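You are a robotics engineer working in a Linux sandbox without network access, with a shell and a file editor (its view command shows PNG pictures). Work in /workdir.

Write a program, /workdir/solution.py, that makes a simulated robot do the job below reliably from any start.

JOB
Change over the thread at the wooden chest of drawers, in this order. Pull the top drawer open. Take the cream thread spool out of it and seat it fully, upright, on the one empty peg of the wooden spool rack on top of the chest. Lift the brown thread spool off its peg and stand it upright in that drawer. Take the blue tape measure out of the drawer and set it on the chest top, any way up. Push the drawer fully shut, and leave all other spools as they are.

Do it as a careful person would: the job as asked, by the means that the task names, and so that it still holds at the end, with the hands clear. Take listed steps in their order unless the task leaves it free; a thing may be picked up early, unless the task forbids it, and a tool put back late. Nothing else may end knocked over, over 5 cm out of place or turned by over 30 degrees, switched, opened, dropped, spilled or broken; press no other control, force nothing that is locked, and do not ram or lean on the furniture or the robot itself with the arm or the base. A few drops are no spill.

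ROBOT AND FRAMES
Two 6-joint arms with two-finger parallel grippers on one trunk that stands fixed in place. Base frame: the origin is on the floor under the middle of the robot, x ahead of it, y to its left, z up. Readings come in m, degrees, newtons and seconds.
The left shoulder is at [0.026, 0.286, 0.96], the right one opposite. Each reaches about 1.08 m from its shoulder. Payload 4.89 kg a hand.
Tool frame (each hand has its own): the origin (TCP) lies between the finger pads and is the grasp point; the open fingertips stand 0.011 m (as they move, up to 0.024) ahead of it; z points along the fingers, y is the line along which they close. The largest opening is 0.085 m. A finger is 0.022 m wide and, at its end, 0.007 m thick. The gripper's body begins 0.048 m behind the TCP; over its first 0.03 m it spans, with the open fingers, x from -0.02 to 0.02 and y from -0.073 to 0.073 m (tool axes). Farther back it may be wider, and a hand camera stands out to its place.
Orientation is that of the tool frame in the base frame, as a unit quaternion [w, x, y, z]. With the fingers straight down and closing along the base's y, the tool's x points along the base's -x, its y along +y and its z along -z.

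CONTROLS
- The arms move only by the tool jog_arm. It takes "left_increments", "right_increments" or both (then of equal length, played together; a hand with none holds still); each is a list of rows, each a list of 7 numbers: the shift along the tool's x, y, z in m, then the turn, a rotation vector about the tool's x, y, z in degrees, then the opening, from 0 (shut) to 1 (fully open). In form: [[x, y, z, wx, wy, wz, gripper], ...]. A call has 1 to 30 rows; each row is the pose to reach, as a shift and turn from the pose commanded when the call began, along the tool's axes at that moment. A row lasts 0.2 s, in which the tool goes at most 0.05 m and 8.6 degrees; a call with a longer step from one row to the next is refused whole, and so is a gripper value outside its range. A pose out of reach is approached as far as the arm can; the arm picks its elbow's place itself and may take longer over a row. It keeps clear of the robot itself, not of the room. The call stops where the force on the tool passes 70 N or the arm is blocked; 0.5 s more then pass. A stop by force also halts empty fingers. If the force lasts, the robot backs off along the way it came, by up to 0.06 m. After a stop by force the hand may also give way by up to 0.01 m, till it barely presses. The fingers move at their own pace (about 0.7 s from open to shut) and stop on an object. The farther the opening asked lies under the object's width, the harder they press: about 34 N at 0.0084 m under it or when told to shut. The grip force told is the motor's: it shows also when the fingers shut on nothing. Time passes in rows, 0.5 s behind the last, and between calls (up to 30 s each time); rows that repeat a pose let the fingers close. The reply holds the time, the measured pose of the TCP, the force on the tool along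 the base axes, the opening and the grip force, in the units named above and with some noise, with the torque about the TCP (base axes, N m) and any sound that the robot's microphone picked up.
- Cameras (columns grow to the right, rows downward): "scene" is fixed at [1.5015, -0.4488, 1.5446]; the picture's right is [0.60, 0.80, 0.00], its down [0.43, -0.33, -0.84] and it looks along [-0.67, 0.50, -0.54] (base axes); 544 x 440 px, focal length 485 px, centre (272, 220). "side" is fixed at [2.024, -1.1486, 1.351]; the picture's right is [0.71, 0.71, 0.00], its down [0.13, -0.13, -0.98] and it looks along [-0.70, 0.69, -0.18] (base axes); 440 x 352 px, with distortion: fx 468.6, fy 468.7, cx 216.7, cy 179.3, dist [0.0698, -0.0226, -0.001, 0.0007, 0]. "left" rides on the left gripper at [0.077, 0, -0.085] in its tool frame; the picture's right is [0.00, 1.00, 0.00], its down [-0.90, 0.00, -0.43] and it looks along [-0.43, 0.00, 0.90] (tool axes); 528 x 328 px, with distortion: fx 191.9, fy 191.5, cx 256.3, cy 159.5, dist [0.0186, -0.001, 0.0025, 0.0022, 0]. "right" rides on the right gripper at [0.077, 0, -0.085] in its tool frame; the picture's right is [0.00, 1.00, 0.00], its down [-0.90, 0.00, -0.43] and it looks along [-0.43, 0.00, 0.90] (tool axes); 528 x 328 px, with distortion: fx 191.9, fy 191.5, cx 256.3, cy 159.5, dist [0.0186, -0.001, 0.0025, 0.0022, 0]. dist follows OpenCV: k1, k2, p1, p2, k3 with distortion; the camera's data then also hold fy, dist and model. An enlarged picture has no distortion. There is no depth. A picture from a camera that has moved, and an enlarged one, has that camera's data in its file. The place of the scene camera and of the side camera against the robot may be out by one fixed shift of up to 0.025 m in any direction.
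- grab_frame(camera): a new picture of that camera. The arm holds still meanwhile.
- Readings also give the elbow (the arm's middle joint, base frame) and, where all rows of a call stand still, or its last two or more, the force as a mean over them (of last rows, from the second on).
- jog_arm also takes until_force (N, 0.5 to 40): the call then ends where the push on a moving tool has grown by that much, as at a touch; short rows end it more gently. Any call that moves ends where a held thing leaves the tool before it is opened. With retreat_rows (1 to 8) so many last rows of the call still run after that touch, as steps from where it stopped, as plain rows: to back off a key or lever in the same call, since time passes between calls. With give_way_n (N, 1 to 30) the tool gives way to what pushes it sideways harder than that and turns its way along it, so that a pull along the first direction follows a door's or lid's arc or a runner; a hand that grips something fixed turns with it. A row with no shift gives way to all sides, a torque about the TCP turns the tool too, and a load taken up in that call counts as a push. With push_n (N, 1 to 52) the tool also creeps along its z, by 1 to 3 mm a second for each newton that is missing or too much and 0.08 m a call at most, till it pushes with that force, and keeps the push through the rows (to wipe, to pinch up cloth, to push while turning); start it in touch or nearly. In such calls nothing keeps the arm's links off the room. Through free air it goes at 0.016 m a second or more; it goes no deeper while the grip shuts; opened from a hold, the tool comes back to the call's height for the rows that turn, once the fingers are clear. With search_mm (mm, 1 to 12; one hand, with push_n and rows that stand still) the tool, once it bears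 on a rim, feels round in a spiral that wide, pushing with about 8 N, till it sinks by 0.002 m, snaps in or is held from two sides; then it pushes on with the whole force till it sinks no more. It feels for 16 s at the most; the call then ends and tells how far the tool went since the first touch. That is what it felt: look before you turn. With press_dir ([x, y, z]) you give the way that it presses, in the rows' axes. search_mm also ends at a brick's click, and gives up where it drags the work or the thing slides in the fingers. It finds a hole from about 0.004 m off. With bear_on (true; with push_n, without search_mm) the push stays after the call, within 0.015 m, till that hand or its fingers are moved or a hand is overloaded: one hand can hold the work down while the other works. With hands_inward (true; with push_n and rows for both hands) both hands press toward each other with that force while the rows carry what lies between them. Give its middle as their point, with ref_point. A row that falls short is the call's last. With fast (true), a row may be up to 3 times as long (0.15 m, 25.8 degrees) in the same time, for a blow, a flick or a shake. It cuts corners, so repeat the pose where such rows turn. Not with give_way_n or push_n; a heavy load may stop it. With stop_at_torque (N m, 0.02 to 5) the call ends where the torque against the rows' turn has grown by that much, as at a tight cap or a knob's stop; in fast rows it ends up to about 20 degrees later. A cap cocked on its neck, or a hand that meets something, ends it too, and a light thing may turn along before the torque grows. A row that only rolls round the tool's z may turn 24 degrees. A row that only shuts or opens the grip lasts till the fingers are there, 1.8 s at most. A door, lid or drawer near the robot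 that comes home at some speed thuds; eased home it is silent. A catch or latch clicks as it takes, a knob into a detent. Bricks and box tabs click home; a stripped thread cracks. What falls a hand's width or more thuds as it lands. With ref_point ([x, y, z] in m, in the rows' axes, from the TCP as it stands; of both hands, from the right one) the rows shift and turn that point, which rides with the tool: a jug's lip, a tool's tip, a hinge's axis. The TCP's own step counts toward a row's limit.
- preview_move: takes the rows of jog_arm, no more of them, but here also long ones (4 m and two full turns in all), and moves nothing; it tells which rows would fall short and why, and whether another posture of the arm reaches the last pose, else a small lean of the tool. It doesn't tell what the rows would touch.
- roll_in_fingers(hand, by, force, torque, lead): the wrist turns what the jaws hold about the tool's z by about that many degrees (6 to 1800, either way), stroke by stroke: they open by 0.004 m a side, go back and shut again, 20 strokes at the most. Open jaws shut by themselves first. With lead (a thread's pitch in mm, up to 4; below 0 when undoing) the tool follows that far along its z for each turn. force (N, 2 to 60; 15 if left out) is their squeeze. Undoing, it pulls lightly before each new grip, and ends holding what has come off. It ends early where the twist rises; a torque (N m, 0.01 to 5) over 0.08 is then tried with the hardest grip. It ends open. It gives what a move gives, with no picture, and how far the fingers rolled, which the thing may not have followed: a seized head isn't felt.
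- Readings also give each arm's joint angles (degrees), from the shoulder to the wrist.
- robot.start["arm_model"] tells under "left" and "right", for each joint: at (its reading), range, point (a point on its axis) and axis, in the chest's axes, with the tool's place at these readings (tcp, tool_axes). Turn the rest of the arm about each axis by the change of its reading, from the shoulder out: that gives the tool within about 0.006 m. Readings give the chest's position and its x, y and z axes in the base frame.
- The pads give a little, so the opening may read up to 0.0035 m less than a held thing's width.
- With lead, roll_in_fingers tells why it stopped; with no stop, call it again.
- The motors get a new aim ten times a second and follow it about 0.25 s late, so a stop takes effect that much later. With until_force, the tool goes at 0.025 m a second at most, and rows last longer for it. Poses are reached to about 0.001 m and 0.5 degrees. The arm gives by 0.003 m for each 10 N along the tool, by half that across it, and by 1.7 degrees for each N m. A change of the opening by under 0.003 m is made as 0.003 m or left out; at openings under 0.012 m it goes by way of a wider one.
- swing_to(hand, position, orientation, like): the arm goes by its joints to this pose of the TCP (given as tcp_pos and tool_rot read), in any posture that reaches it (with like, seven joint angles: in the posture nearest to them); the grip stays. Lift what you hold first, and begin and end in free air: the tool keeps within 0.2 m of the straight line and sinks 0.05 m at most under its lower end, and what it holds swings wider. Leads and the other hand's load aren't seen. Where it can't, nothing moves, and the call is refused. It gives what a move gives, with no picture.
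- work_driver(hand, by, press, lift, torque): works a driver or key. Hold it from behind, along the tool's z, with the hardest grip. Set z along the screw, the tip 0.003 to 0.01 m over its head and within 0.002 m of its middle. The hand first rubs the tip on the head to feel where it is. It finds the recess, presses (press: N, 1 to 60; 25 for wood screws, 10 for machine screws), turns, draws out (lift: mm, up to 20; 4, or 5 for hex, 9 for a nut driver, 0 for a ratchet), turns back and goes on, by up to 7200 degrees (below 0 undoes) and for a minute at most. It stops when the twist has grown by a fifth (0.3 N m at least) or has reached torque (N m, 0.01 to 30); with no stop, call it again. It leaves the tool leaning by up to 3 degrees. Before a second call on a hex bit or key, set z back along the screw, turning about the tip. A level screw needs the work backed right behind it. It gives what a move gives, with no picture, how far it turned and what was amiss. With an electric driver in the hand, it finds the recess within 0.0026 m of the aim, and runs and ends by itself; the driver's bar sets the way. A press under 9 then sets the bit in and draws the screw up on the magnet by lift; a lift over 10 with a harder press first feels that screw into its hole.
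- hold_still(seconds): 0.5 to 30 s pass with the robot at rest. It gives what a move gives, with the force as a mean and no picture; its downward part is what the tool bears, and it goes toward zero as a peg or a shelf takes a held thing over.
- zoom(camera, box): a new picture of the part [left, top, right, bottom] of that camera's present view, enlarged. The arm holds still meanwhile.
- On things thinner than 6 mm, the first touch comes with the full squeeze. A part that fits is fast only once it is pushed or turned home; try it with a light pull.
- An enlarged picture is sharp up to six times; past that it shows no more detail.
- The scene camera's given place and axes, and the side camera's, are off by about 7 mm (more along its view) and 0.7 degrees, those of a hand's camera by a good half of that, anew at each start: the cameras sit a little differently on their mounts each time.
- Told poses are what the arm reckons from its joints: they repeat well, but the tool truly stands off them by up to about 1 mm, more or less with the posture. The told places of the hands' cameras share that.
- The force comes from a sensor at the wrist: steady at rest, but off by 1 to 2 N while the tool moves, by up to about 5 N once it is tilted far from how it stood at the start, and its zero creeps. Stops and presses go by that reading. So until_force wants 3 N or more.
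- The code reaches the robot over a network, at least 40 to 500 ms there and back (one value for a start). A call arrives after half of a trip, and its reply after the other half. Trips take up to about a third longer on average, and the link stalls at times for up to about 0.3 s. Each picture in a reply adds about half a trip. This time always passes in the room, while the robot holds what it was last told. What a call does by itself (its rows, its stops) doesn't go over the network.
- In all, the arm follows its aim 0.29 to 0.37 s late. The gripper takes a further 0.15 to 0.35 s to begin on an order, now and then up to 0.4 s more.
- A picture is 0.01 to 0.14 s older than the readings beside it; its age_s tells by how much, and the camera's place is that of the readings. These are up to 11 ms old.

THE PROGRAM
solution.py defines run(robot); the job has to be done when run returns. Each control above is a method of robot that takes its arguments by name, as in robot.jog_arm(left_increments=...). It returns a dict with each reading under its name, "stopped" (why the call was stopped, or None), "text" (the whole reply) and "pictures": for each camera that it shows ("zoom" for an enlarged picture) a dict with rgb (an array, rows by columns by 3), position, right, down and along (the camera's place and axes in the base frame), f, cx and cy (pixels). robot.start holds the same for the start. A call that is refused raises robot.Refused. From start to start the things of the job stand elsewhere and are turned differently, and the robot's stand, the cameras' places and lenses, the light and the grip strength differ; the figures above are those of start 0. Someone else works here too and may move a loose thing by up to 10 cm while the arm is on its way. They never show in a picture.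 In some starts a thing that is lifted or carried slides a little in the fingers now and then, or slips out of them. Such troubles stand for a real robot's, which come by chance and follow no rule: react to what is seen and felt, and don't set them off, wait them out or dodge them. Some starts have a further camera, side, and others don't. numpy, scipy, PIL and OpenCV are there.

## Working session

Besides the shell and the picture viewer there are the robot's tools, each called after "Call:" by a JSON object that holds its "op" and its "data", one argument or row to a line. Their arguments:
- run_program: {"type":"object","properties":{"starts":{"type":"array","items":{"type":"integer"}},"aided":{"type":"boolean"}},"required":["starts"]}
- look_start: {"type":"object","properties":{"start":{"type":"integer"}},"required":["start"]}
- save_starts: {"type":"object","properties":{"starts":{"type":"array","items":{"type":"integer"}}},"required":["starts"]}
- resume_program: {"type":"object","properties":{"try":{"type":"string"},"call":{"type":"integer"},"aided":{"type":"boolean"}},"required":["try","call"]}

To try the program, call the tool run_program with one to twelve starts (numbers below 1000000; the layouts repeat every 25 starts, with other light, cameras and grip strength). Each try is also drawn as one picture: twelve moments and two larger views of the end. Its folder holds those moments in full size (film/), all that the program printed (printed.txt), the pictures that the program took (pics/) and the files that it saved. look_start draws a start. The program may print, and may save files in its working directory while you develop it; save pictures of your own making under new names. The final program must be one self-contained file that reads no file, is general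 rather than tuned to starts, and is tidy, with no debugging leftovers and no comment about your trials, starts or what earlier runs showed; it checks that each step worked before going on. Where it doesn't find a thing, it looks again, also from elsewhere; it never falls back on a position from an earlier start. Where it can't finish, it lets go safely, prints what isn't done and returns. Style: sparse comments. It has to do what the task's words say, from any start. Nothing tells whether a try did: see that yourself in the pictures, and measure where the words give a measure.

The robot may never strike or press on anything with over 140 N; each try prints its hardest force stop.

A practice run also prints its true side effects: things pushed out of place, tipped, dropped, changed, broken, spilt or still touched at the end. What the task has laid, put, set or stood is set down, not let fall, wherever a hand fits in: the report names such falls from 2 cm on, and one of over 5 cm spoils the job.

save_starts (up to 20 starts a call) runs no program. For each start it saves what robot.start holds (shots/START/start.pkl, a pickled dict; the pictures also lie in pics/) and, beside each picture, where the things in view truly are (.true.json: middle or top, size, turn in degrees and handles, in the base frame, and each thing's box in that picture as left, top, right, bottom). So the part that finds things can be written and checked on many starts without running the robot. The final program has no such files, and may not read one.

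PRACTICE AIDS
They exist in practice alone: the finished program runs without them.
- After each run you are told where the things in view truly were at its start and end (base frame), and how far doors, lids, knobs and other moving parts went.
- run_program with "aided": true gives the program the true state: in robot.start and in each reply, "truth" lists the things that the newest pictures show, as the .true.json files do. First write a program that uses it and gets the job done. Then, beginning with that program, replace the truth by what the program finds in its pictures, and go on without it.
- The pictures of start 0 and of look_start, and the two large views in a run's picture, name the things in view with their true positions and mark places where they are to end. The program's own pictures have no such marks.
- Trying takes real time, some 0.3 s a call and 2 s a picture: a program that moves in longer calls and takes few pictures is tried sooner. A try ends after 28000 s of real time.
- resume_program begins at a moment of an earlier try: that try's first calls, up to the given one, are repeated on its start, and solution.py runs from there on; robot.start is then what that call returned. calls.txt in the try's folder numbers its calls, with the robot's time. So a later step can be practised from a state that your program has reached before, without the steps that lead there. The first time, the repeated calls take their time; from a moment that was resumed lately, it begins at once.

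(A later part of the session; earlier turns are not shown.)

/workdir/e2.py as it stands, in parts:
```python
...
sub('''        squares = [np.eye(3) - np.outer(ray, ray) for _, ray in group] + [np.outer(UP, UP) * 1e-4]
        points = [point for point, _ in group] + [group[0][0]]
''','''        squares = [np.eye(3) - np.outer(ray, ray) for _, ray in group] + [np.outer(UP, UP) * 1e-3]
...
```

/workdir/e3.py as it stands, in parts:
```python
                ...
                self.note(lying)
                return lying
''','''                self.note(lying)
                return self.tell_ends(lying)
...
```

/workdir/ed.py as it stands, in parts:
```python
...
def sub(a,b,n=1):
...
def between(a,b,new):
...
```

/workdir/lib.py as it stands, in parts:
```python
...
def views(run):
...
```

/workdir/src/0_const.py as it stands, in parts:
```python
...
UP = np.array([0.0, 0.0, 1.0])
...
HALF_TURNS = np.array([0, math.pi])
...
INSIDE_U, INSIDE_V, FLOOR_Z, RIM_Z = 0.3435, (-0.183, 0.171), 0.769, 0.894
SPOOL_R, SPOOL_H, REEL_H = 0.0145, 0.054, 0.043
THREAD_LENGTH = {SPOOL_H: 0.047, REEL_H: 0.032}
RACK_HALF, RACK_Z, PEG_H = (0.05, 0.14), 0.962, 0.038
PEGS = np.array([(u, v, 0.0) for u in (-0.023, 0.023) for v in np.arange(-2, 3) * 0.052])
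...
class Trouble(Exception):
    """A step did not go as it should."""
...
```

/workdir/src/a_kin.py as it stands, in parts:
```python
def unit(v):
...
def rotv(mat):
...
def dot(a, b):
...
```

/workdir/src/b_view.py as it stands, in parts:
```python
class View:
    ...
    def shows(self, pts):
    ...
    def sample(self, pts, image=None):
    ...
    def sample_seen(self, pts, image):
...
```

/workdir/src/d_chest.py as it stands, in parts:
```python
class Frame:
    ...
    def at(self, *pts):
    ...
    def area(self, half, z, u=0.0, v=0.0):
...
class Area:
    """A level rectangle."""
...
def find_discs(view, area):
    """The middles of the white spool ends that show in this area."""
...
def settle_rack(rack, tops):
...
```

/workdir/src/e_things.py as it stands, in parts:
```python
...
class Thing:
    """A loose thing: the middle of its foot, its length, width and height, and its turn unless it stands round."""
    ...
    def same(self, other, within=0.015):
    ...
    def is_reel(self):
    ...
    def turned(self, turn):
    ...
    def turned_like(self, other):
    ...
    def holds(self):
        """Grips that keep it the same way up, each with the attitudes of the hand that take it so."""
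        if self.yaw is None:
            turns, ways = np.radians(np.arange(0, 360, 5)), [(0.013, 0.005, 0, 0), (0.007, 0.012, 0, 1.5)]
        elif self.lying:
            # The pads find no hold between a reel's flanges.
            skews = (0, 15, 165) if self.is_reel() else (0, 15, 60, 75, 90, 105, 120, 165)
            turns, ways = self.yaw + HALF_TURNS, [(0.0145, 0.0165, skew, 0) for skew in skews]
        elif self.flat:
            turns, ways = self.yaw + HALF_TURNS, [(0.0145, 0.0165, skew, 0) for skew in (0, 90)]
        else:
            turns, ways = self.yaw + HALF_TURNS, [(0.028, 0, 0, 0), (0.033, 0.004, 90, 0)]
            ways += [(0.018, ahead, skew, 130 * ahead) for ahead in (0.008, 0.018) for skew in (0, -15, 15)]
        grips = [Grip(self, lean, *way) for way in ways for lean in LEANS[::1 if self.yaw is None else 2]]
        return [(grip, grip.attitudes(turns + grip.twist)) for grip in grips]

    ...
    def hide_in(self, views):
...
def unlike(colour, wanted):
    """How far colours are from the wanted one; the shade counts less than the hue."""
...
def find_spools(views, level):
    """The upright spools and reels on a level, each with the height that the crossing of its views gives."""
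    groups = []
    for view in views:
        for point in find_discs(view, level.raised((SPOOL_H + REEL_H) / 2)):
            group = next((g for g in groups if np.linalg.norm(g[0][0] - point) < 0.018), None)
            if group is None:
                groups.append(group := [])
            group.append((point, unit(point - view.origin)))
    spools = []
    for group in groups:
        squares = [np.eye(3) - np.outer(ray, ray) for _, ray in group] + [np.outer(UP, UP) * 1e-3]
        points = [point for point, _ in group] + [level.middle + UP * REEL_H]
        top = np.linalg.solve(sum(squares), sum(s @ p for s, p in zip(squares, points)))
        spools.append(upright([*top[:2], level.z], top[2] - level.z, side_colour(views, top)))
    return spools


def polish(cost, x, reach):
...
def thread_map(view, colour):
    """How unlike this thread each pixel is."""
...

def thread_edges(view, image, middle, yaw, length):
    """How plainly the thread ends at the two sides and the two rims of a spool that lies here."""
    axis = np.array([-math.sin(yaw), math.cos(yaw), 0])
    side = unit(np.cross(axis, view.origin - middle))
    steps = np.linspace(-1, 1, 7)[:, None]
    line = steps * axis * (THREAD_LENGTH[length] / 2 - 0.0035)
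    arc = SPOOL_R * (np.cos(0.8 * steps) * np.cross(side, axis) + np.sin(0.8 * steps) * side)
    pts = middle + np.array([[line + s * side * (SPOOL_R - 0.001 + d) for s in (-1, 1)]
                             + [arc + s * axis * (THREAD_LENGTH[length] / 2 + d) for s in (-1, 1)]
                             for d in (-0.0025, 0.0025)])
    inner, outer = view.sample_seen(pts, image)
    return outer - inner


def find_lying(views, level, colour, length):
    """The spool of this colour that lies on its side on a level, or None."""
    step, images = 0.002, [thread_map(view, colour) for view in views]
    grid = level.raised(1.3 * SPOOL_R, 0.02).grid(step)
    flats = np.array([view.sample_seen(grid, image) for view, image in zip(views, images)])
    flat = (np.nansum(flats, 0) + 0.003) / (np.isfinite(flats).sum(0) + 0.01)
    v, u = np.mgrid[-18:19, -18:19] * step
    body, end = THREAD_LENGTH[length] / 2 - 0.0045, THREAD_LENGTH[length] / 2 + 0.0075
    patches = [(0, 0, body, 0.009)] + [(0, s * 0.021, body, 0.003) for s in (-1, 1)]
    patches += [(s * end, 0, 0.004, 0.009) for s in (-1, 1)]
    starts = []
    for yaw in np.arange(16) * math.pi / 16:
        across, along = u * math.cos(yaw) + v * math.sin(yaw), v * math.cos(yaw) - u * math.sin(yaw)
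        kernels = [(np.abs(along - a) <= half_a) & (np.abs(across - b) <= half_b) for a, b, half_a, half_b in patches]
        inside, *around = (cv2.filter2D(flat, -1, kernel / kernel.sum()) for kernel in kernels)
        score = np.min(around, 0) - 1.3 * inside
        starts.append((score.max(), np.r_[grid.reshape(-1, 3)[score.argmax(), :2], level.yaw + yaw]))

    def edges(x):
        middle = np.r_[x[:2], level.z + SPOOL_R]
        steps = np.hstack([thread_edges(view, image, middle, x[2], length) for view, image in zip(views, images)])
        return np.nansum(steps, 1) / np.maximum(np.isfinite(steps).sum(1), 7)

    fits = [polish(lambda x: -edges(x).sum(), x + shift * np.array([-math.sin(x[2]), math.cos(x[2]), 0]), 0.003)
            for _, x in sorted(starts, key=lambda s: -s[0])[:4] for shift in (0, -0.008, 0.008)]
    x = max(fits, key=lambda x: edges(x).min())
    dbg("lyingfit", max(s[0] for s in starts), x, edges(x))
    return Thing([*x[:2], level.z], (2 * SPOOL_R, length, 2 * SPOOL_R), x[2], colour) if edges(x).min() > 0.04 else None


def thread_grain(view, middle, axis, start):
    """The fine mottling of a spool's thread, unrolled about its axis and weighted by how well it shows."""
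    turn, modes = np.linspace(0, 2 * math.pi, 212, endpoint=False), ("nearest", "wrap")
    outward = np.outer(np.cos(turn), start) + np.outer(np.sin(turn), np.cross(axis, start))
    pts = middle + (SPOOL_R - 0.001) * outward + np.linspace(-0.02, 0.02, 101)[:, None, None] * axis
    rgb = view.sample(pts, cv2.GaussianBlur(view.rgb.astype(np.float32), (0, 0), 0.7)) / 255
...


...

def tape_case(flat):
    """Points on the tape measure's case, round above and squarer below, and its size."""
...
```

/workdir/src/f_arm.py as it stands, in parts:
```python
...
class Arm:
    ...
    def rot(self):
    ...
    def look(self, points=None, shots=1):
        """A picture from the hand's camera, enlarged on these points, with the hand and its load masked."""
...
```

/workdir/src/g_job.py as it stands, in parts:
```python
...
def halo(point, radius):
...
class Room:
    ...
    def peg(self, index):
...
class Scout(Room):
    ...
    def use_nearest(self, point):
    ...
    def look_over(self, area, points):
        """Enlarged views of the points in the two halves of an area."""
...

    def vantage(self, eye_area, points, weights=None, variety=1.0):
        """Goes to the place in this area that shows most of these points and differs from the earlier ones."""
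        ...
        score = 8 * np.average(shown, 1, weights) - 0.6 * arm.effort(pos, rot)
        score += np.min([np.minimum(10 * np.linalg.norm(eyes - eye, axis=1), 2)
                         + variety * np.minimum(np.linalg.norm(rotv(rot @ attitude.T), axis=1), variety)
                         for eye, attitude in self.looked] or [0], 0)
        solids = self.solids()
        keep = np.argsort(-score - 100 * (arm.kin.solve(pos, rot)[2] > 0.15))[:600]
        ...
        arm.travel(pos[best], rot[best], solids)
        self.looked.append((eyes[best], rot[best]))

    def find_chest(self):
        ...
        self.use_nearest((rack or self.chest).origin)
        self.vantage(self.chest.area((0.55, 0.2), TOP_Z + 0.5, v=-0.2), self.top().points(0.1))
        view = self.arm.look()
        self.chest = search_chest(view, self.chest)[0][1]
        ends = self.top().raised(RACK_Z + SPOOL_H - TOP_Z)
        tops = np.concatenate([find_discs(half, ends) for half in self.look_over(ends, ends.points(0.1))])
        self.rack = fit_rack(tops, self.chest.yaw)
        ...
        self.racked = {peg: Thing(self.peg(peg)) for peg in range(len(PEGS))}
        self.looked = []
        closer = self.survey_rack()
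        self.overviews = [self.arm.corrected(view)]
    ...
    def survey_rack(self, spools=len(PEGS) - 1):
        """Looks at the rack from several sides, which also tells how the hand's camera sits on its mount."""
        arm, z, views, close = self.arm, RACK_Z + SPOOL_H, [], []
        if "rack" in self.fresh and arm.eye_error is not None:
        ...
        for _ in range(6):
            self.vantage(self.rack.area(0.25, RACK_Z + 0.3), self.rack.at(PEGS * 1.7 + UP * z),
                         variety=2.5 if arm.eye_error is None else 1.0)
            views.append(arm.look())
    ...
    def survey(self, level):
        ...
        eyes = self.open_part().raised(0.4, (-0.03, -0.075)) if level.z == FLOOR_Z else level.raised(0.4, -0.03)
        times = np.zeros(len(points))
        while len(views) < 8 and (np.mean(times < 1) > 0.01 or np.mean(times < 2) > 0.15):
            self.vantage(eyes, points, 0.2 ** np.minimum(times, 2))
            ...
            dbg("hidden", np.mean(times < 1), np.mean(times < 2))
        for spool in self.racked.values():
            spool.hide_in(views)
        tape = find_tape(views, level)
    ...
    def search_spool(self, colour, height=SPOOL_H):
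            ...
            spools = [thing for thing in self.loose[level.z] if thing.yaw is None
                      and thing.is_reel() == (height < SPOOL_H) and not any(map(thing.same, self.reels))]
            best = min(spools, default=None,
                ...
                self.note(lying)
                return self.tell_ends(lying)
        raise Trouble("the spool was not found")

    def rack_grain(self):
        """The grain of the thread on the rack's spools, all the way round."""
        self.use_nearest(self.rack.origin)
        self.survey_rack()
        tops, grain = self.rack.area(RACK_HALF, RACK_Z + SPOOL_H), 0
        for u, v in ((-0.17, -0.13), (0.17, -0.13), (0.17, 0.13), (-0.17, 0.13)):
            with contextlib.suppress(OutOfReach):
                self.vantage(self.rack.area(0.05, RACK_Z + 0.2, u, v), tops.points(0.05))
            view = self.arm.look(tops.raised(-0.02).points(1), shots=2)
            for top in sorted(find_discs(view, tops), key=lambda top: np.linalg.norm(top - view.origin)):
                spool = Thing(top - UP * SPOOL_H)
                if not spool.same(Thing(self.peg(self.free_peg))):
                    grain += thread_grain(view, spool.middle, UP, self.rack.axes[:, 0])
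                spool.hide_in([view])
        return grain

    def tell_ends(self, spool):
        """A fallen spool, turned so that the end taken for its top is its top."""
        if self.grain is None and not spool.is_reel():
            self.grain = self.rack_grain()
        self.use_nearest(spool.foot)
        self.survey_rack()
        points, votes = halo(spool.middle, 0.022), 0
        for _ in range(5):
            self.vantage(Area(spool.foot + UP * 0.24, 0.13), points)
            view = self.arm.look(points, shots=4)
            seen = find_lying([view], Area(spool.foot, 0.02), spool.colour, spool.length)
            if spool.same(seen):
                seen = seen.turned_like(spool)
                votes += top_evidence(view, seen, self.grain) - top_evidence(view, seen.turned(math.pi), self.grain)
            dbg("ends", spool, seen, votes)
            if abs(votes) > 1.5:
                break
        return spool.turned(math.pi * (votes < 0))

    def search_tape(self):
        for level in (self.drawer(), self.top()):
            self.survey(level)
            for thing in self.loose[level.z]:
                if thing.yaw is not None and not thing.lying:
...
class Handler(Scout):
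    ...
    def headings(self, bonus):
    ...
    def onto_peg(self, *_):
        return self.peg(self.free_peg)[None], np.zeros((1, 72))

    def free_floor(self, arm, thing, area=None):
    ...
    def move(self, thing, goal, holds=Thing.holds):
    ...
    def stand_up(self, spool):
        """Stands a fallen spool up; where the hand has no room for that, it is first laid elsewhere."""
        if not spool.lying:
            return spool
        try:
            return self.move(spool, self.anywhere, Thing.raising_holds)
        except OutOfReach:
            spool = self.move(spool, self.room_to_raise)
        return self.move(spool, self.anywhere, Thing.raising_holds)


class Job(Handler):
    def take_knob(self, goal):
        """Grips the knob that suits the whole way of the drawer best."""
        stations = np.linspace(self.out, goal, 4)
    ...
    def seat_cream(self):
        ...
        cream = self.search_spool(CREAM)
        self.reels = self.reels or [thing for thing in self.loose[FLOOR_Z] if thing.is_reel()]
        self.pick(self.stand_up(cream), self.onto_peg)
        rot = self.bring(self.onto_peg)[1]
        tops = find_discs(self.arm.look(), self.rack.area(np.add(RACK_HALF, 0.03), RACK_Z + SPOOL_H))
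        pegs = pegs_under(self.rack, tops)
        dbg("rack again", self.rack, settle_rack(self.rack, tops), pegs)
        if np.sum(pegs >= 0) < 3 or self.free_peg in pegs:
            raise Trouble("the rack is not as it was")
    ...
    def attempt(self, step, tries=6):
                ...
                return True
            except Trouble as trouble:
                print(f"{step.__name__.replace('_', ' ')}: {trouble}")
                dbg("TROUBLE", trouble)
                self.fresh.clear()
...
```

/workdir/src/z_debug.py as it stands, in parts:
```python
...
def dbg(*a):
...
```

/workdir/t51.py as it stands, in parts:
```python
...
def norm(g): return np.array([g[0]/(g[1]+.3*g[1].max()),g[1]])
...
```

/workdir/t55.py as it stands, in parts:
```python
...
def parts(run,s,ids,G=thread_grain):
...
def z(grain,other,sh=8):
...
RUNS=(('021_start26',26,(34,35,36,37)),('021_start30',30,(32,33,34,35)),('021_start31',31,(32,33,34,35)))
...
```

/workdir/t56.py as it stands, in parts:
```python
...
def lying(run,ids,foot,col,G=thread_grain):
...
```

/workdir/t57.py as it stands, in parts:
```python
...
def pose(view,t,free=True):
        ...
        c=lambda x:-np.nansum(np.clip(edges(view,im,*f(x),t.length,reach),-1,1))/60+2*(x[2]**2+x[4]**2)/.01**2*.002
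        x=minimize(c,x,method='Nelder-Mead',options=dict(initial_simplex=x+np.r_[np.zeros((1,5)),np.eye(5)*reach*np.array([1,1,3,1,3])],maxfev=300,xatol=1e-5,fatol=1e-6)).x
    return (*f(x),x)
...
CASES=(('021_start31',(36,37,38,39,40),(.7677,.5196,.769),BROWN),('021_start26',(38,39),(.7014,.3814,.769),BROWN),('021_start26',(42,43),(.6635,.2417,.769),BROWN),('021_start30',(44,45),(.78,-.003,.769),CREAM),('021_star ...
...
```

View /workdir/v/a.png

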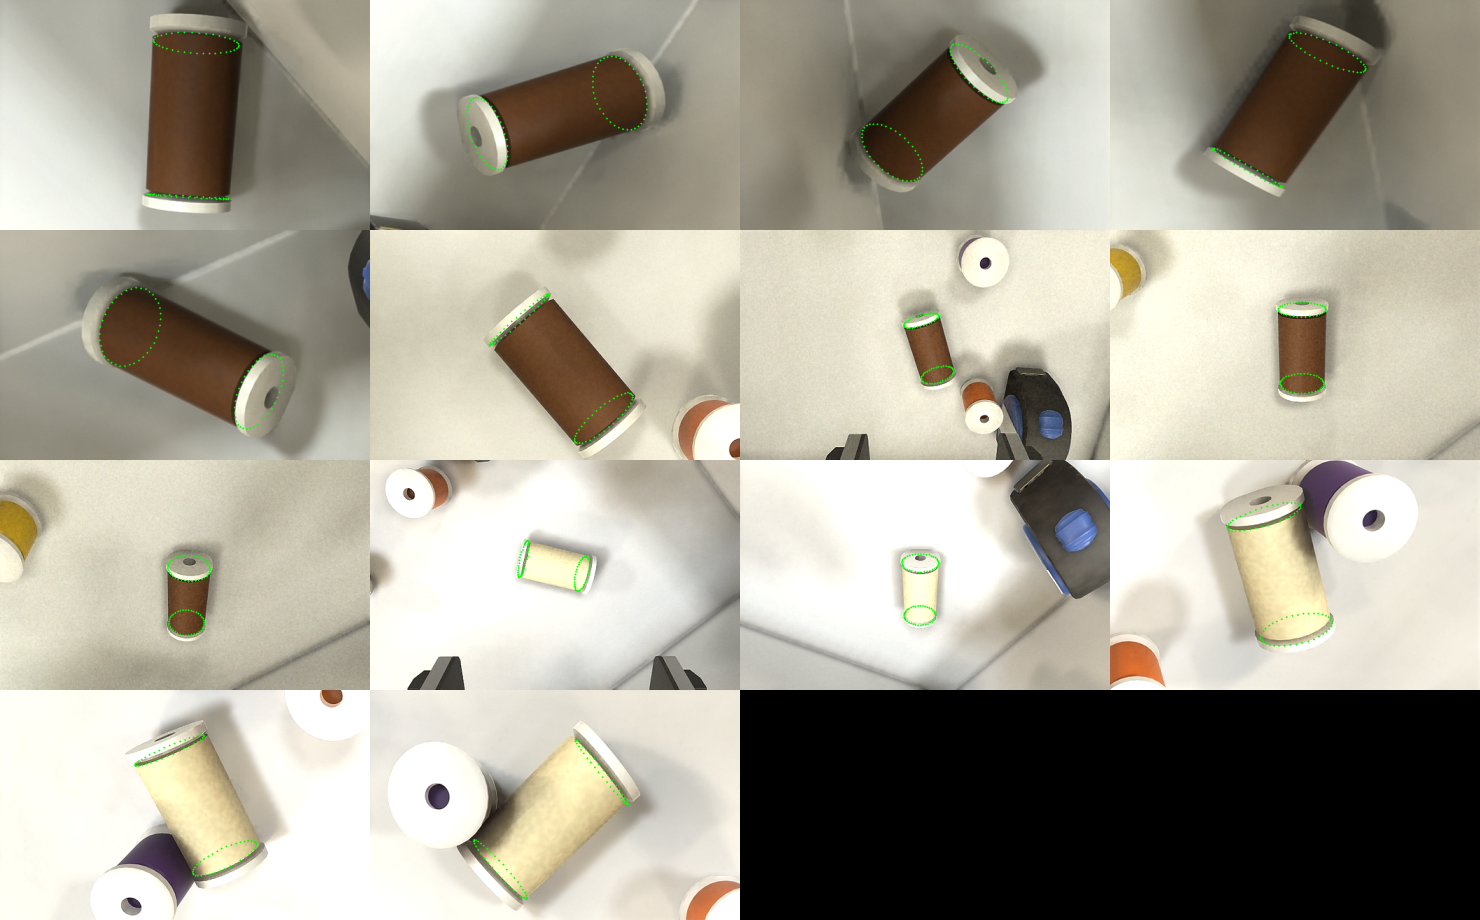

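```bash
cd /workdir; cat > t58.py <<'E'
from t56 import *
from t57 import CASES
def edges(view,image,middle,axis,R,half,reach):
    side=unit(np.cross(axis,view.origin-middle)); steps=np.linspace(-1,1,15)[:,None]
    line=steps*axis*(half-.0035)
    arc=R*(np.cos(.8*steps)*np.cross(side,axis)+np.sin(.8*steps)*side)
    pts=middle+np.array([[line+s*side*(R+d) for s in (-1,1)]+[arc+s*axis*(half+d) for s in (-1,1)] for d in (-reach,reach)])
    inner,outer=view.sample_seen(pts,image); return outer-inner
def pose(view,t):
    image=thread_map(view,t.colour); px=view.focal[0]/np.linalg.norm(view.origin-t.middle)
    x=np.zeros(5); f=lambda x:(t.middle+(*x[:2],0),unit(t.axes@(x[2]/.025,1,0)),.013+x[3],.0225+x[4])
    for reach in (.002,.001,.0004):
        im=cv2.GaussianBlur(np.nan_to_num(image,nan=.3),(0,0),reach*px*.7)
        c=lambda x:-np.nansum(np.clip(edges(view,im,*f(x),reach),-1,1))/60
        x=minimize(c,x,method='Nelder-Mead',options=dict(initial_simplex=x+np.r_[np.zeros((1,5)),np.eye(5)*reach],maxfev=400,xatol=1e-5,fatol=1e-6)).x
    return f(x)
for run,ids,foot,col in CASES:
    for i,t,v in lying(run,ids,foot,col):
        m,a,R,h=pose(v,t); print(run,i,m,round(math.degrees(math.atan2(-a[0],a[1])),1),round(R,5),round(2*h,4),[ (q['centre'],q['yaw']) for q in v.info['truth'] if q.get('tilt')])
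E
python3 t58.py
```

```text
021_start31 36 [0.7681 0.5208 0.7835] 176.1 0.01329 0.0445 [([0.768, 0.521, 0.783], -4.0), ([0.824, 0.442, 0.803], 149.0)]
021_start31 37 [0.7675 0.5196 0.7835] 176.3 0.01317 0.0449 [([0.768, 0.521, 0.783], -4.0), ([0.824, 0.442, 0.803], 149.0)]
021_start31 38 [0.7688 0.5204 0.7835] 175.8 0.01328 0.0451 [([0.768, 0.521, 0.783], -4.0), ([0.824, 0.442, 0.803], 149.0)]
021_start31 39 [0.7672 0.521  0.7835] 176.1 0.01313 0.0445 [([0.768, 0.521, 0.783], -4.0), ([0.824, 0.442, 0.803], 149.0)]
021_start31 40 [0.7677 0.5209 0.7835] 176.1 0.01319 0.045 [([0.768, 0.521, 0.783], -4.0), ([0.824, 0.442, 0.803], 149.0)]
021_start26 38 [0.7013 0.3815 0.7835] 152.9 0.01325 0.0447 [([0.701, 0.382, 0.783], -27.0), ([0.684, 0.478, 0.803], -138.0)]
021_start26 39 [0.7011 0.3807 0.7835] 152.8 0.01313 0.045 [([0.701, 0.382, 0.783], -27.0), ([0.684, 0.478, 0.803], -138.0)]
021_start26 42 [0.6639 0.2416 0.7835] -0.0 0.01325 0.0452 [([0.664, 0.242, 0.783], 180.0), ([0.684, 0.478, 0.803], -138.0)]
021_start26 43 [0.6638 0.242  0.7835] -0.1 0.01321 0.0444 [([0.664, 0.242, 0.783], 180.0), ([0.684, 0.478, 0.803], -138.0)]
021_start30 44 [ 0.7787 -0.0037  0.7835] 30.6 0.01357 0.0443 [([0.777, -0.004, 0.783], -149.0), ([0.723, -0.094, 0.803], -15.0)]
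021_start30 45 [ 0.7781 -0.002   0.7835] 31.2 0.01365 0.0483 [([0.777, -0.004, 0.783], -149.0), ([0.723, -0.094, 0.803], -15.0)]
021_start30 36 [ 0.8687 -0.1106  0.7835] 157.3 0.0116 0.0468 [([0.869, -0.11, 0.783], -25.0), ([0.723, -0.094, 0.803], -15.0)]
021_start30 37 [ 0.8717 -0.1094  0.7835] 154.9 0.012 0.0443 [([0.869, -0.11, 0.783], -25.0), ([0.723, -0.094, 0.803], -15.0)]
021_start30 38 [ 0.8702 -0.108   0.7835] 157.0 0.01262 0.044 [([0.869, -0.11, 0.783], -25.0), ([0.723, -0.094, 0.803], -15.0)]
```

```bash
cd /workdir; cat ed.py; python3 - <<'E'
from lib import *
for run,i in (('021_start30',48),('021_start26',46),('021_start31',48)):
    print([q for q in views(run)[i].info['truth'] if q['name']=='thread spool'][:2])
E
cat > t59.py <<'E'
from t56 import *
from t57 import CASES
R_,H_=.0132,.0225
def edges(view,image,middle,yaw,reach):
    axis=np.array([-math.sin(yaw),math.cos(yaw),0])
    side=unit(np.cross(axis,view.origin-middle)); steps=np.linspace(-1,1,7)[:,None]
    line=steps*axis*(H_-.0035)
    arc=R_*(np.cos(.8*steps)*np.cross(side,axis)+np.sin(.8*steps)*side)
    pts=middle+np.array([[line+s*side*(R_+d) for s in (-1,1)]+[arc+s*axis*(H_+d) for s in (-1,1)] for d in (-reach,reach)])
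    inner,outer=view.sample_seen(pts,image); return outer-inner
def pose(view,t,mode):
    image=thread_map(view,t.colour); px=view.focal[0]/np.linalg.norm(view.origin-t.middle)
    x=np.r_[t.foot[:2],t.yaw]
    if mode==2:
        rgb=view.rgb.astype(np.float32)/255; own=np.median(view.sample(t.middle+np.linspace(-.015,.015,9)[:,None]*t.axes[:,1],rgb),0)
        image=np.minimum(unlike(rgb,own),.4).astype(np.float32)
    for reach in (.0025,.0012,.0006):
        im=cv2.GaussianBlur(np.nan_to_num(image,nan=.3),(0,0),reach*px*.5) if mode else image
        x=polish(lambda x:-np.nansum(edges(view,im,np.r_[x[:2],t.middle[2]],x[2],reach)),x,reach)
    return Thing([*x[:2],t.foot[2]],t.size,x[2],t.colour)
P={r:parts(r,s,ids) for r,s,ids in RUNS}
R={r:sum(g for p,i,g in P[r] if p>0) for r in P}; R['all']=sum(R.values())
for run,ids,foot,col in CASES:
  L=lying(run,ids,foot,col)
  for mode in (0,1,2):
    F=[pose(v,t,mode) for i,t,v in L]; G=[thread_grain(v,t.middle,t.axes[:,1],UP) for (i,_,v),t in zip(L,F)]
    g=sum(G); h=g[::-1,::-1]
    print(run,mode,[round(math.degrees(t.yaw),1) for t in F],[z(G[a],G[b]) for a,b in itertools.combinations(range(len(G)),2)][:4],'\n      own',z(g,R[run],3),z(h,R[run],3),'all',z(g,R['all'],3),z(h,R['all'],3))
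E
python3 t59.py
```

```text
import glob
def _find(a):
    fs=[p for p in sorted(glob.glob('/workdir/src/*.py')) if a in open(p).read() and 'z_debug' not in p]
    assert len(fs)==1,(fs,a); return fs[0]
def sub(a,b,n=1):
    p=_find(a); s=open(p).read(); assert s.count(a)==n,(a,s.count(a)); open(p,'w').write(s.replace(a,b))
def between(a,b,new):
    p=_find(a); s=open(p).read(); assert s.count(a)==1,a; i=s.index(a); j=s.index(b,i); open(p,'w').write(s[:i]+new+s[j:])
[{'name': 'thread spool', 'centre': [0.658, 0.177, 0.977], 'size': [0.029, 0.029, 0.054], 'yaw': -8.0, 'tilt': 180, 'foot_top_z': [0.95, 1.004]}, {'name': 'thread spool', 'centre': [0.773, 0.314, 0.989], 'size': [0.029, 0.029, 0.054], 'yaw': 0.0, 'tilt': 0, 'foot_top_z': [0.962, 1.016]}]
[]
[{'name': 'thread spool', 'centre': [0.906, 0.33, 0.989], 'size': [0.029, 0.029, 0.054], 'yaw': -139.0, 'tilt': 0, 'foot_top_z': [0.962, 1.016]}, {'name': 'thread spool', 'centre': [0.537, 0.142, 0.796], 'size': [0.029, 0.029, 0.054], 'yaw': -22.0, 'tilt': 0, 'foot_top_z': [0.769, 0.823]}]
021_start31 0 [176.6, 175.7, 175.8, 175.9, 176.2] [(4.9, 0, 0), (5.4, 0, 0), (5.5, 0, 0), (5.2, 0, 2)] 
      own (3.9, 0, 294) (2.1, -1, 63) all (5.8, 0, 292) (2.4, -1, 63)
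021_start31 1 [176.2, 176.1, 175.9, 175.9, 176.2] [(5.0, 1, 0), (5.4, 1, 0), (5.3, 0, 0), (5.3, 1, 0)] 
      own (3.9, 0, 292) (2.1, -1, 175) all (5.8, 0, 292) (2.3, -1, 63)
021_start31 2 [176.4, 176.0, 176.0, 175.9, 176.2] [(4.9, 1, 358), (5.5, 1, 0), (5.5, 0, 358), (5.3, 1, 0)] 
      own (3.9, 0, 292) (2.2, -1, 65) all (5.8, 0, 292) (2.4, -2, 65)
021_start26 0 [153.5, 152.8] [(2.8, 1, 0)] 
      own (2.3, -2, 100) (4.5, 0, 156) all (2.5, -1, 100) (5.7, 0, 156)
021_start26 1 [153.1, 152.8] [(2.8, 1, 0)] 
      own (2.3, -2, 100) (4.5, 0, 156) all (2.5, -1, 100) (5.7, 0, 156)
021_start26 2 [153.1, 152.8] [(2.7, 0, 0)] 
      own (2.6, -3, 170) (4.8, 0, 156) all (2.7, 0, 100) (5.8, 0, 156)
021_start26 0 [-0.2, -0.0] [(2.2, 3, 27)] 
      own (3.5, 3, 316) (3.1, 1, 156) all (2.4, 2, 312) (4.5, 1, 155)
021_start26 1 [-0.2, -0.1] [(2.2, 3, 27)] 
      own (3.4, 3, 316) (3.1, 1, 156) all (2.4, 2, 312) (4.5, 1, 155)
021_start26 2 [-0.2, -0.3] [(2.1, 4, 27)] 
      own (3.3, 3, 314) (3.0, -1, 156) all (2.8, -3, 340) (4.5, -1, 155)
021_start30 0 [30.8, 30.5] [(8.7, 1, 358)] 
      own (6.2, 0, 246) (2.4, -3, 287) all (7.8, 0, 246) (2.1, 3, 192)
021_start30 1 [30.9, 30.5] [(8.7, 0, 358)] 
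      own (6.2, 0, 246) (2.4, -3, 287) all (7.8, 0, 246) (2.1, 3, 192)
021_start30 2 [30.8, 31.0] [(8.9, 1, 358)] 
      own (6.3, -2, 248) (2.6, -3, 287) all (7.8, -1, 246) (2.1, -3, 287)
021_start30 0 [156.8, 164.9, 166.6] [(2.8, -5, 12), (3.5, -4, 29), (7.4, 2, 15)] 
      own (3.8, 0, 255) (2.3, -3, 66) all (2.6, 0, 256) (2.0, -3, 68)
021_start30 1 [159.4, 162.6, 161.8] [(7.2, 2, 0), (8.4, 2, 3), (7.5, 0, 3)] 
      own (3.3, -2, 250) (3.7, 3, 236) all (2.6, 3, 182) (3.6, 2, 234)
021_start30 2 [165.6, 163.2, 166.2] [(6.7, 2, 353), (7.6, 3, 10), (6.5, 1, 17)] 
      own (2.3, 0, 290) (2.8, -3, 3) all (2.6, 2, 289) (2.1, -3, 71)
```

```bash
cd /workdir; cat > t60.py <<'E'
from t56 import *
from t57 import CASES
R_,H_=.0132,.0225
def edges(view,image,middle,yaw,reach,n=7):
    axis=np.array([-math.sin(yaw),math.cos(yaw),0])
    side=unit(np.cross(axis,view.origin-middle)); steps=np.linspace(-1,1,n)[:,None]
    line=steps*axis*(H_-.0035)
    arc=R_*(np.cos(.8*steps)*np.cross(side,axis)+np.sin(.8*steps)*side)
    pts=middle+np.array([[line+s*side*(R_+d) for s in (-1,1)]+[arc+s*axis*(H_+d) for s in (-1,1)] for d in (-reach,reach)])
    inner,outer=view.sample(pts,image); return outer-inner
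def pose(view,t,mode):
    image=np.log(cv2.GaussianBlur(view.rgb.astype(np.float32),(0,0),1.2)+12)
    def cost(x,reach):
        d=edges(view,image,np.r_[x[:2],t.middle[2]],x[2],reach,9)
        if mode==1: d=np.c_[d.mean(-1,keepdims=True)*.3,d-d.mean(-1,keepdims=True)]
        return -np.sqrt(np.linalg.norm(d,axis=-1)).sum()
    fits=[]
    for dy in (-.15,0,.15):
        x=np.r_[t.foot[:2],t.yaw+dy]
        for reach in (.0015,.0006): x=polish(lambda x:cost(x,reach),x,reach)
        fits.append((cost(x,.0006),tuple(x)))
    x=min(fits)[1]
    return Thing([*x[:2],t.foot[2]],t.size,x[2],t.colour)
P={r:parts(r,s,ids) for r,s,ids in RUNS}
R={r:sum(g for p,i,g in P[r] if p>0) for r in P}; R['all']=sum(R.values())
for run,ids,foot,col in CASES:
  L=lying(run,ids,foot,col)
  for mode in (0,1):
    F=[pose(v,t,mode) for i,t,v in L]; G=[thread_grain(v,t.middle,t.axes[:,1],UP) for (i,_,v),t in zip(L,F)]
    g=sum(G); h=g[::-1,::-1]
    print(run,mode,[round(math.degrees(t.yaw),1) for t in F],[z(G[a],G[b]) for a,b in itertools.combinations(range(len(G)),2)][:4],'\n      own',z(g,R[run],3),z(h,R[run],3),'all',z(g,R['all'],3),z(h,R['all'],3))
E
python3 t60.py
```

```text
021_start31 0 [176.1, 176.5, 176.0, 176.2, 176.2] [(5.1, 1, 0), (5.5, 1, 0), (5.6, 0, 0), (5.4, 1, 0)] 
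      own (3.9, 0, 292) (2.2, 0, 175) all (5.8, 0, 292) (2.3, -1, 65)
021_start31 1 [176.0, 176.2, 175.9, 176.1, 176.2] [(4.9, 2, 0), (5.4, 2, 0), (5.4, 0, 358), (5.3, 1, 0)] 
      own (3.9, 0, 292) (2.3, 0, 175) all (5.8, 0, 292) (2.3, -1, 65)
021_start26 0 [153.1, 152.8] [(2.8, 2, 0)] 
      own (2.2, -3, 100) (4.5, 1, 156) all (2.5, -2, 100) (5.7, 1, 156)
021_start26 1 [153.1, 152.7] [(2.8, 1, 0)] 
      own (2.3, -2, 100) (4.6, 1, 156) all (2.5, -2, 100) (5.7, 1, 156)
021_start26 0 [-0.1, 0.0] [(2.2, 3, 27)] 
      own (3.4, 2, 314) (3.0, 1, 156) all (2.4, 2, 314) (4.5, 1, 155)
021_start26 1 [0.0, 0.0] [(2.2, 3, 27)] 
      own (3.4, 3, 316) (3.0, 1, 156) all (2.4, 2, 312) (4.5, 1, 155)
021_start30 0 [31.2, 31.0] [(8.8, 1, 0)] 
      own (6.3, -3, 248) (2.6, -2, 287) all (7.8, -2, 248) (2.2, -3, 287)
021_start30 1 [30.8, 31.2] [(8.9, 1, 0)] 
      own (6.0, 2, 248) (2.6, 1, 192) all (7.6, 2, 248) (2.5, 1, 192)
021_start30 0 [155.0, 155.2, 156.6] [(9.5, -1, 0), (8.7, -4, 358), (8.7, -4, 358)] 
      own (5.3, -1, 248) (3.1, 2, 226) all (5.7, -1, 248) (3.3, 3, 226)
021_start30 1 [155.4, 155.3, 155.7] [(9.2, 3, 0), (9.1, -1, 0), (8.9, -4, 0)] 
      own (5.4, 0, 248) (3.0, -1, 228) all (6.3, 1, 248) (3.2, 2, 226)
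```

```bash
cd /workdir; cat > e4.py <<'E'
from ed import *
sub("THREAD_LENGTH = {SPOOL_H: 0.047, REEL_H: 0.032}","THREAD_R, THREAD_LENGTH = 0.0132, {SPOOL_H: 0.045, REEL_H: 0.032}")
between("def thread_edges(","def find_lying(",'''def thread_outline(view, middle, yaw, length, reach):
    """Points just inside and just outside the two sides and the two rims of the thread of a spool that lies here."""
    axis = np.array([-math.sin(yaw), math.cos(yaw), 0])
    side = unit(np.cross(axis, view.origin - middle))
    steps, half = np.linspace(-1, 1, 7)[:, None], THREAD_LENGTH[length] / 2
    line = steps * axis * (half - 0.0035)
    arc = THREAD_R * (np.cos(0.8 * steps) * np.cross(side, axis) + np.sin(0.8 * steps) * side)
    return middle + np.array([[line + s * side * (THREAD_R + d) for s in (-1, 1)]
                              + [arc + s * axis * (half + d) for s in (-1, 1)] for d in (-reach, reach)])


''')
sub('''        steps = np.hstack([thread_edges(view, image, middle, x[2], length) for view, image in zip(views, images)])
        return np.nansum(steps, 1) / np.maximum(np.isfinite(steps).sum(1), 7)
''','''        inner, outer = np.dstack([view.sample_seen(thread_outline(view, middle, x[2], length, 0.0025), image)
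                                  for view, image in zip(views, images)])
        return np.nansum(outer - inner, 1) / np.maximum(np.isfinite(outer - inner).sum(1), 7)
''')
between("def thread_grain(","def tape_case(",'''def fit_closely(view, spool):
    """A lying spool, fitted to the sharp edges of its thread in a close view."""
    light = np.log(cv2.GaussianBlur(view.rgb.astype(np.float32), (0, 0), 1.2) + 12)

    def cost(reach, x):
        inner, outer = view.sample(thread_outline(view, np.r_[x[:2], spool.middle[2]], x[2], spool.length, reach), light)
        return -np.sqrt(np.linalg.norm(outer - inner, axis=-1)).sum()

    rough, fine = functools.partial(cost, 0.0015), functools.partial(cost, 0.0006)
    starts = [np.r_[spool.foot[:2], spool.yaw + turn] for turn in (-0.15, 0, 0.15)]
    x = min((polish(fine, polish(rough, start, 0.0015), 0.0006) for start in starts), key=fine)
    return Thing([*x[:2], spool.foot[2]], spool.size, x[2], spool.colour)


def thread_grain(view, middle, axis, start):
    """The fine mottling of a spool's thread, unrolled about its axis and weighted, and the weights."""
    turn, modes = np.linspace(0, 2 * math.pi, 208, endpoint=False), ("nearest", "wrap")
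    outward = np.outer(np.cos(turn), start) + np.outer(np.sin(turn), np.cross(axis, start))
    pts = middle + THREAD_R * outward + np.linspace(-0.02, 0.02, 101)[:, None, None] * axis
    rgb = view.sample(pts, cv2.GaussianBlur(view.rgb.astype(np.float32), (0, 0), 0.7)) / 255
    facing = dot(unit(view.origin - pts), outward)
    shown = (facing > 0.25) & view.shows(pts)
    if shown.any():
        shown = minimum_filter(shown & (unlike(rgb, np.median(rgb[shown], 0)) < 0.25), 5, mode=modes)
    light = np.log(rgb.sum(2) + 0.04) * shown
    fine, coarse = (gaussian_filter(light, sigma, mode=modes) / (gaussian_filter(1.0 * shown, sigma, mode=modes) + 1e-6)
                    for sigma in (1, 5))
    grain = (fine - coarse) * shown
    for way in (0, 1):
        grain -= shown * grain.sum(way, keepdims=True) / (shown.sum(way, keepdims=True) + 1e-6)
    weights = shown * facing * rgb.mean(2)
    return np.array([np.clip(grain, -0.03, 0.03) * weights, weights])


def likeness(grain, other):
    """How far beyond chance two grains agree, at the turn where they agree best."""
    def correlation(a, b):
        return np.fft.irfft2(np.fft.rfft2(a) * np.fft.rfft2(b).conj(), a.shape)[np.arange(-4, 5)]

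    grain, other = (values / (weights + 0.3 * weights.max() + 1e-9) for values, weights in (grain, other))
    scatter = np.abs(correlation(grain ** 2, other ** 2))
    return max(np.max(correlation(grain, other) / np.sqrt(scatter + 0.001 * scatter.max() + 1e-20)) / 5 - 2.5, 0)


def bore_evidence(view, reel):
    """How plainly a view shows a bore in the end of a lying reel that is taken for its top."""
    across, axis, _ = reel.axes.T
    end, span = reel.middle + axis * reel.length / 2, np.linspace(-0.007, 0.007, 15)
    light = view.sample(end + span[:, None, None] * across + span[:, None] * UP)[..., 1]
    return 30 * max(dot(unit(view.origin - end), axis) - 0.15, 0) * (0.55 - light.min() / np.median(light))


def top_evidence(sightings, grain):
    """How plainly views show that a lying spool's top is the end that it is taken to be.

    A reel has a bore in its top alone. A spool's ends are alike, but its grain matches the given one only one way up.
    """
    if sightings[0][1].is_reel():
        return sum(bore_evidence(view, reel) - bore_evidence(view, reel.turned(math.pi)) for view, reel in sightings)
    own = sum(thread_grain(view, spool.middle, spool.axes[:, 1], UP) for view, spool in sightings)
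    return likeness(own, grain) - likeness(own[:, ::-1, ::-1], grain)


''')
# half turns of a lying spool are grips of their own
sub('''            turns, ways = self.yaw + HALF_TURNS, [(0.0145, 0.0165, skew, 0) for skew in skews]
''','''            turns = np.array([self.yaw])
            ways = [(0.0145, 0.0165, skew + half, 0) for skew in skews for half in (0, 180)]
''')
between("    def rack_grain(self):","    def search_tape(self):",'''    def rack_grain(self):
        """The grain of the thread on the rack's spools, all the way round."""
        self.use_nearest(self.rack.origin)
        self.survey_rack()
        spools, grain = [spool for peg, spool in self.racked.items() if peg != self.free_peg], 0
        for u, v in ((-0.18, -0.1), (0, -0.25), (0.18, -0.1), (0.18, 0.1), (0, 0.25), (-0.18, 0.1)):
            eyes = self.rack.area(0.035, RACK_Z + 0.19, u, v)
            spools.sort(key=lambda spool: np.linalg.norm(spool.top - eyes.middle))
            with contextlib.suppress(OutOfReach):
                self.vantage(eyes, np.array([spool.middle for spool in spools[:5]]), [])
                for spool in sorted(spools[:5], key=lambda spool: unlike(spool.colour, (1, 1, 1)))[:3]:
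                    view = self.arm.look(halo(spool.middle, 0.022), shots=2)
                    for other in self.racked.values():
                        if np.linalg.norm(other.top - view.origin) < np.linalg.norm(spool.top - view.origin):
                            other.hide_in([view])
                    for top in find_discs(view, Area(spool.top, 0.012)):
                        grain += thread_grain(view, top - UP * SPOOL_H / 2, UP, self.rack.axes[:, 0])
        if np.ndim(grain) == 0:
            raise Trouble("the thread on the rack was not made out")
        return grain

    def tell_ends(self, spool):
        """A fallen spool, turned so that the end taken for its top is its top."""
        if self.grain is None and not spool.is_reel():
            self.grain = self.rack_grain()
        self.use_nearest(spool.foot)
        self.survey_rack()
        points, visited, sightings, votes = halo(spool.middle, 0.022), [], [], 0
        while len(visited) < 5 and abs(votes) < 2:
            self.vantage(Area(spool.foot + UP * 0.24, 0.13), points, visited)
            view = self.arm.look(points, shots=4)
            seen = find_lying([view], Area(spool.foot, 0.02), spool.colour, spool.length)
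            if spool.same(seen):
                sightings.append((view, fit_closely(view, seen.turned_like(spool))))
                votes = top_evidence(sightings, self.grain)
            dbg("ends", spool, seen, votes)
        return spool.turned(math.pi * (votes < 0))

''')
sub("                return self.tell_ends(lying)\n","                return lying\n")
between("        if not spool.lying:\n            return spool\n","\n\nclass Job",'''        if not spool.lying:
            return spool
        spool = self.tell_ends(spool)
        try:
            return self.move(spool, self.anywhere, Thing.raising_holds)
        except OutOfReach:
            spool = self.move(spool, self.room_to_raise)
        return self.move(self.tell_ends(spool), self.anywhere, Thing.raising_holds)
''')
# vantages: differ most from those of the same round
sub("def vantage(self, eye_area, points, weights=None, variety=1.0):","def vantage(self, eye_area, points, visited, weights=None, variety=1.0):")
sub('''        score += np.min([np.minimum(10 * np.linalg.norm(eyes - eye, axis=1), 2)
                         + variety * np.minimum(np.linalg.norm(rotv(rot @ attitude.T), axis=1), variety)
                         for eye, attitude in self.looked] or [0], 0)
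''','''        for earlier, share in ((visited, 1), (self.looked, 0.5)):
            score += share * np.min([np.minimum(10 * np.linalg.norm(eyes - eye, axis=1), 2)
                                     + variety * np.minimum(np.linalg.norm(rotv(rot @ attitude.T), axis=1), variety)
                                     for eye, attitude in earlier] or [0], 0)
''')
sub("        self.looked.append((eyes[best], rot[best]))\n","        visited.append((eyes[best], rot[best]))\n        self.looked.append(visited[-1])\n")
sub("self.top().points(0.1))\n        view = self.arm.look()","self.top().points(0.1), [])\n        view = self.arm.look()")
sub("        self.looked = []\n        closer = self.survey_rack()","        closer = self.survey_rack()")
sub("arm, z, views, close = self.arm, RACK_Z + SPOOL_H, [], []","arm, z, visited, views, close = self.arm, RACK_Z + SPOOL_H, [], [], []")
sub("self.rack.at(PEGS * 1.7 + UP * z),\n","self.rack.at(PEGS * 1.7 + UP * z), visited,\n")
between("        times = np.zeros(len(points))\n","        for spool in self.racked.values():\n            spool.hide_in(views)",'''        times, first_rays, visited = np.zeros(len(points)), np.zeros_like(points), []
        while len(visited) < 4 and (np.mean(times < 1) > 0.01 or np.mean(times < 2) > 0.15):
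            self.vantage(eyes, points, visited, 0.2 ** np.minimum(times, 2))
            views += self.look_over(level, points)
            rays = unit(points - views[-1].origin)
            first_rays[times == 0] = rays[times == 0]
            times += (views[-1].shows(points) | views[-2].shows(points)) & ((times == 0) | (dot(rays, first_rays) < 0.98))
            dbg("hidden", np.mean(times < 1), np.mean(times < 2))
''')
sub("points = [point for point, _ in group] + [level.middle + UP * REEL_H]","points = [point for point, _ in group] + [group[0][0]]")
sub("and thing.is_reel() == (height < SPOOL_H) and not any(map(thing.same, self.reels))]","and abs(thing.length - height) < 0.0065 and not any(map(thing.same, self.reels))]")
sub("self.reels = self.reels or [thing for thing in self.loose[FLOOR_Z] if thing.is_reel()]","self.reels = self.reels or [thing for thing in self.loose[FLOOR_Z] if thing.yaw is None and not thing.same(cream)]")
sub('''        return self.peg(self.free_peg)[None], np.zeros((1, 72))
''','''        """The empty peg; headings at which the fingers would hide the rack from the camera count less."""
        spot = self.peg(self.free_peg)
        bearing = math.atan2(*(self.rack.origin - spot)[1::-1])
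        return spot[None], -3.0 * (np.cos(self.headings(np.zeros((1, 72))) - bearing) < -0.5)[None]
''')
sub('''        tops = find_discs(self.arm.look(), self.rack.area(np.add(RACK_HALF, 0.03), RACK_Z + SPOOL_H))
''','''        view = self.arm.look()
        tops = find_discs(view, self.rack.area(np.add(RACK_HALF, 0.03), RACK_Z + SPOOL_H))
        expected = sum(view.shows(halo(spool.top, 0.008)).all() for spool in self.racked.values())
''')
sub("if np.sum(pegs >= 0) < 3 or self.free_peg in pegs:","if np.sum(pegs >= 0) < min(3, expected / 2) or self.free_peg in pegs:")
sub('settle_rack(self.rack, tops), pegs)','settle_rack(self.rack, tops), pegs, expected)')
sub("            except Trouble as trouble:\n                print(","            except (Trouble, ValueError, IndexError, cv2.error) as trouble:\n                print(")
sub('dbg("TROUBLE", trouble)','dbg("TROUBLE", trouble, "" if isinstance(trouble, Trouble) else traceback.format_exc())')
E
python3 e4.py && python3 build.py dev "{26:[('brown',-.13,-.19,1.03)],31:[('brown',-.2,-.32,.88)],30:[('cream',-.105,-.31,.87)],25:[('brown',-.1,-.32,.89)]}"
```

```text
1869 lines
```

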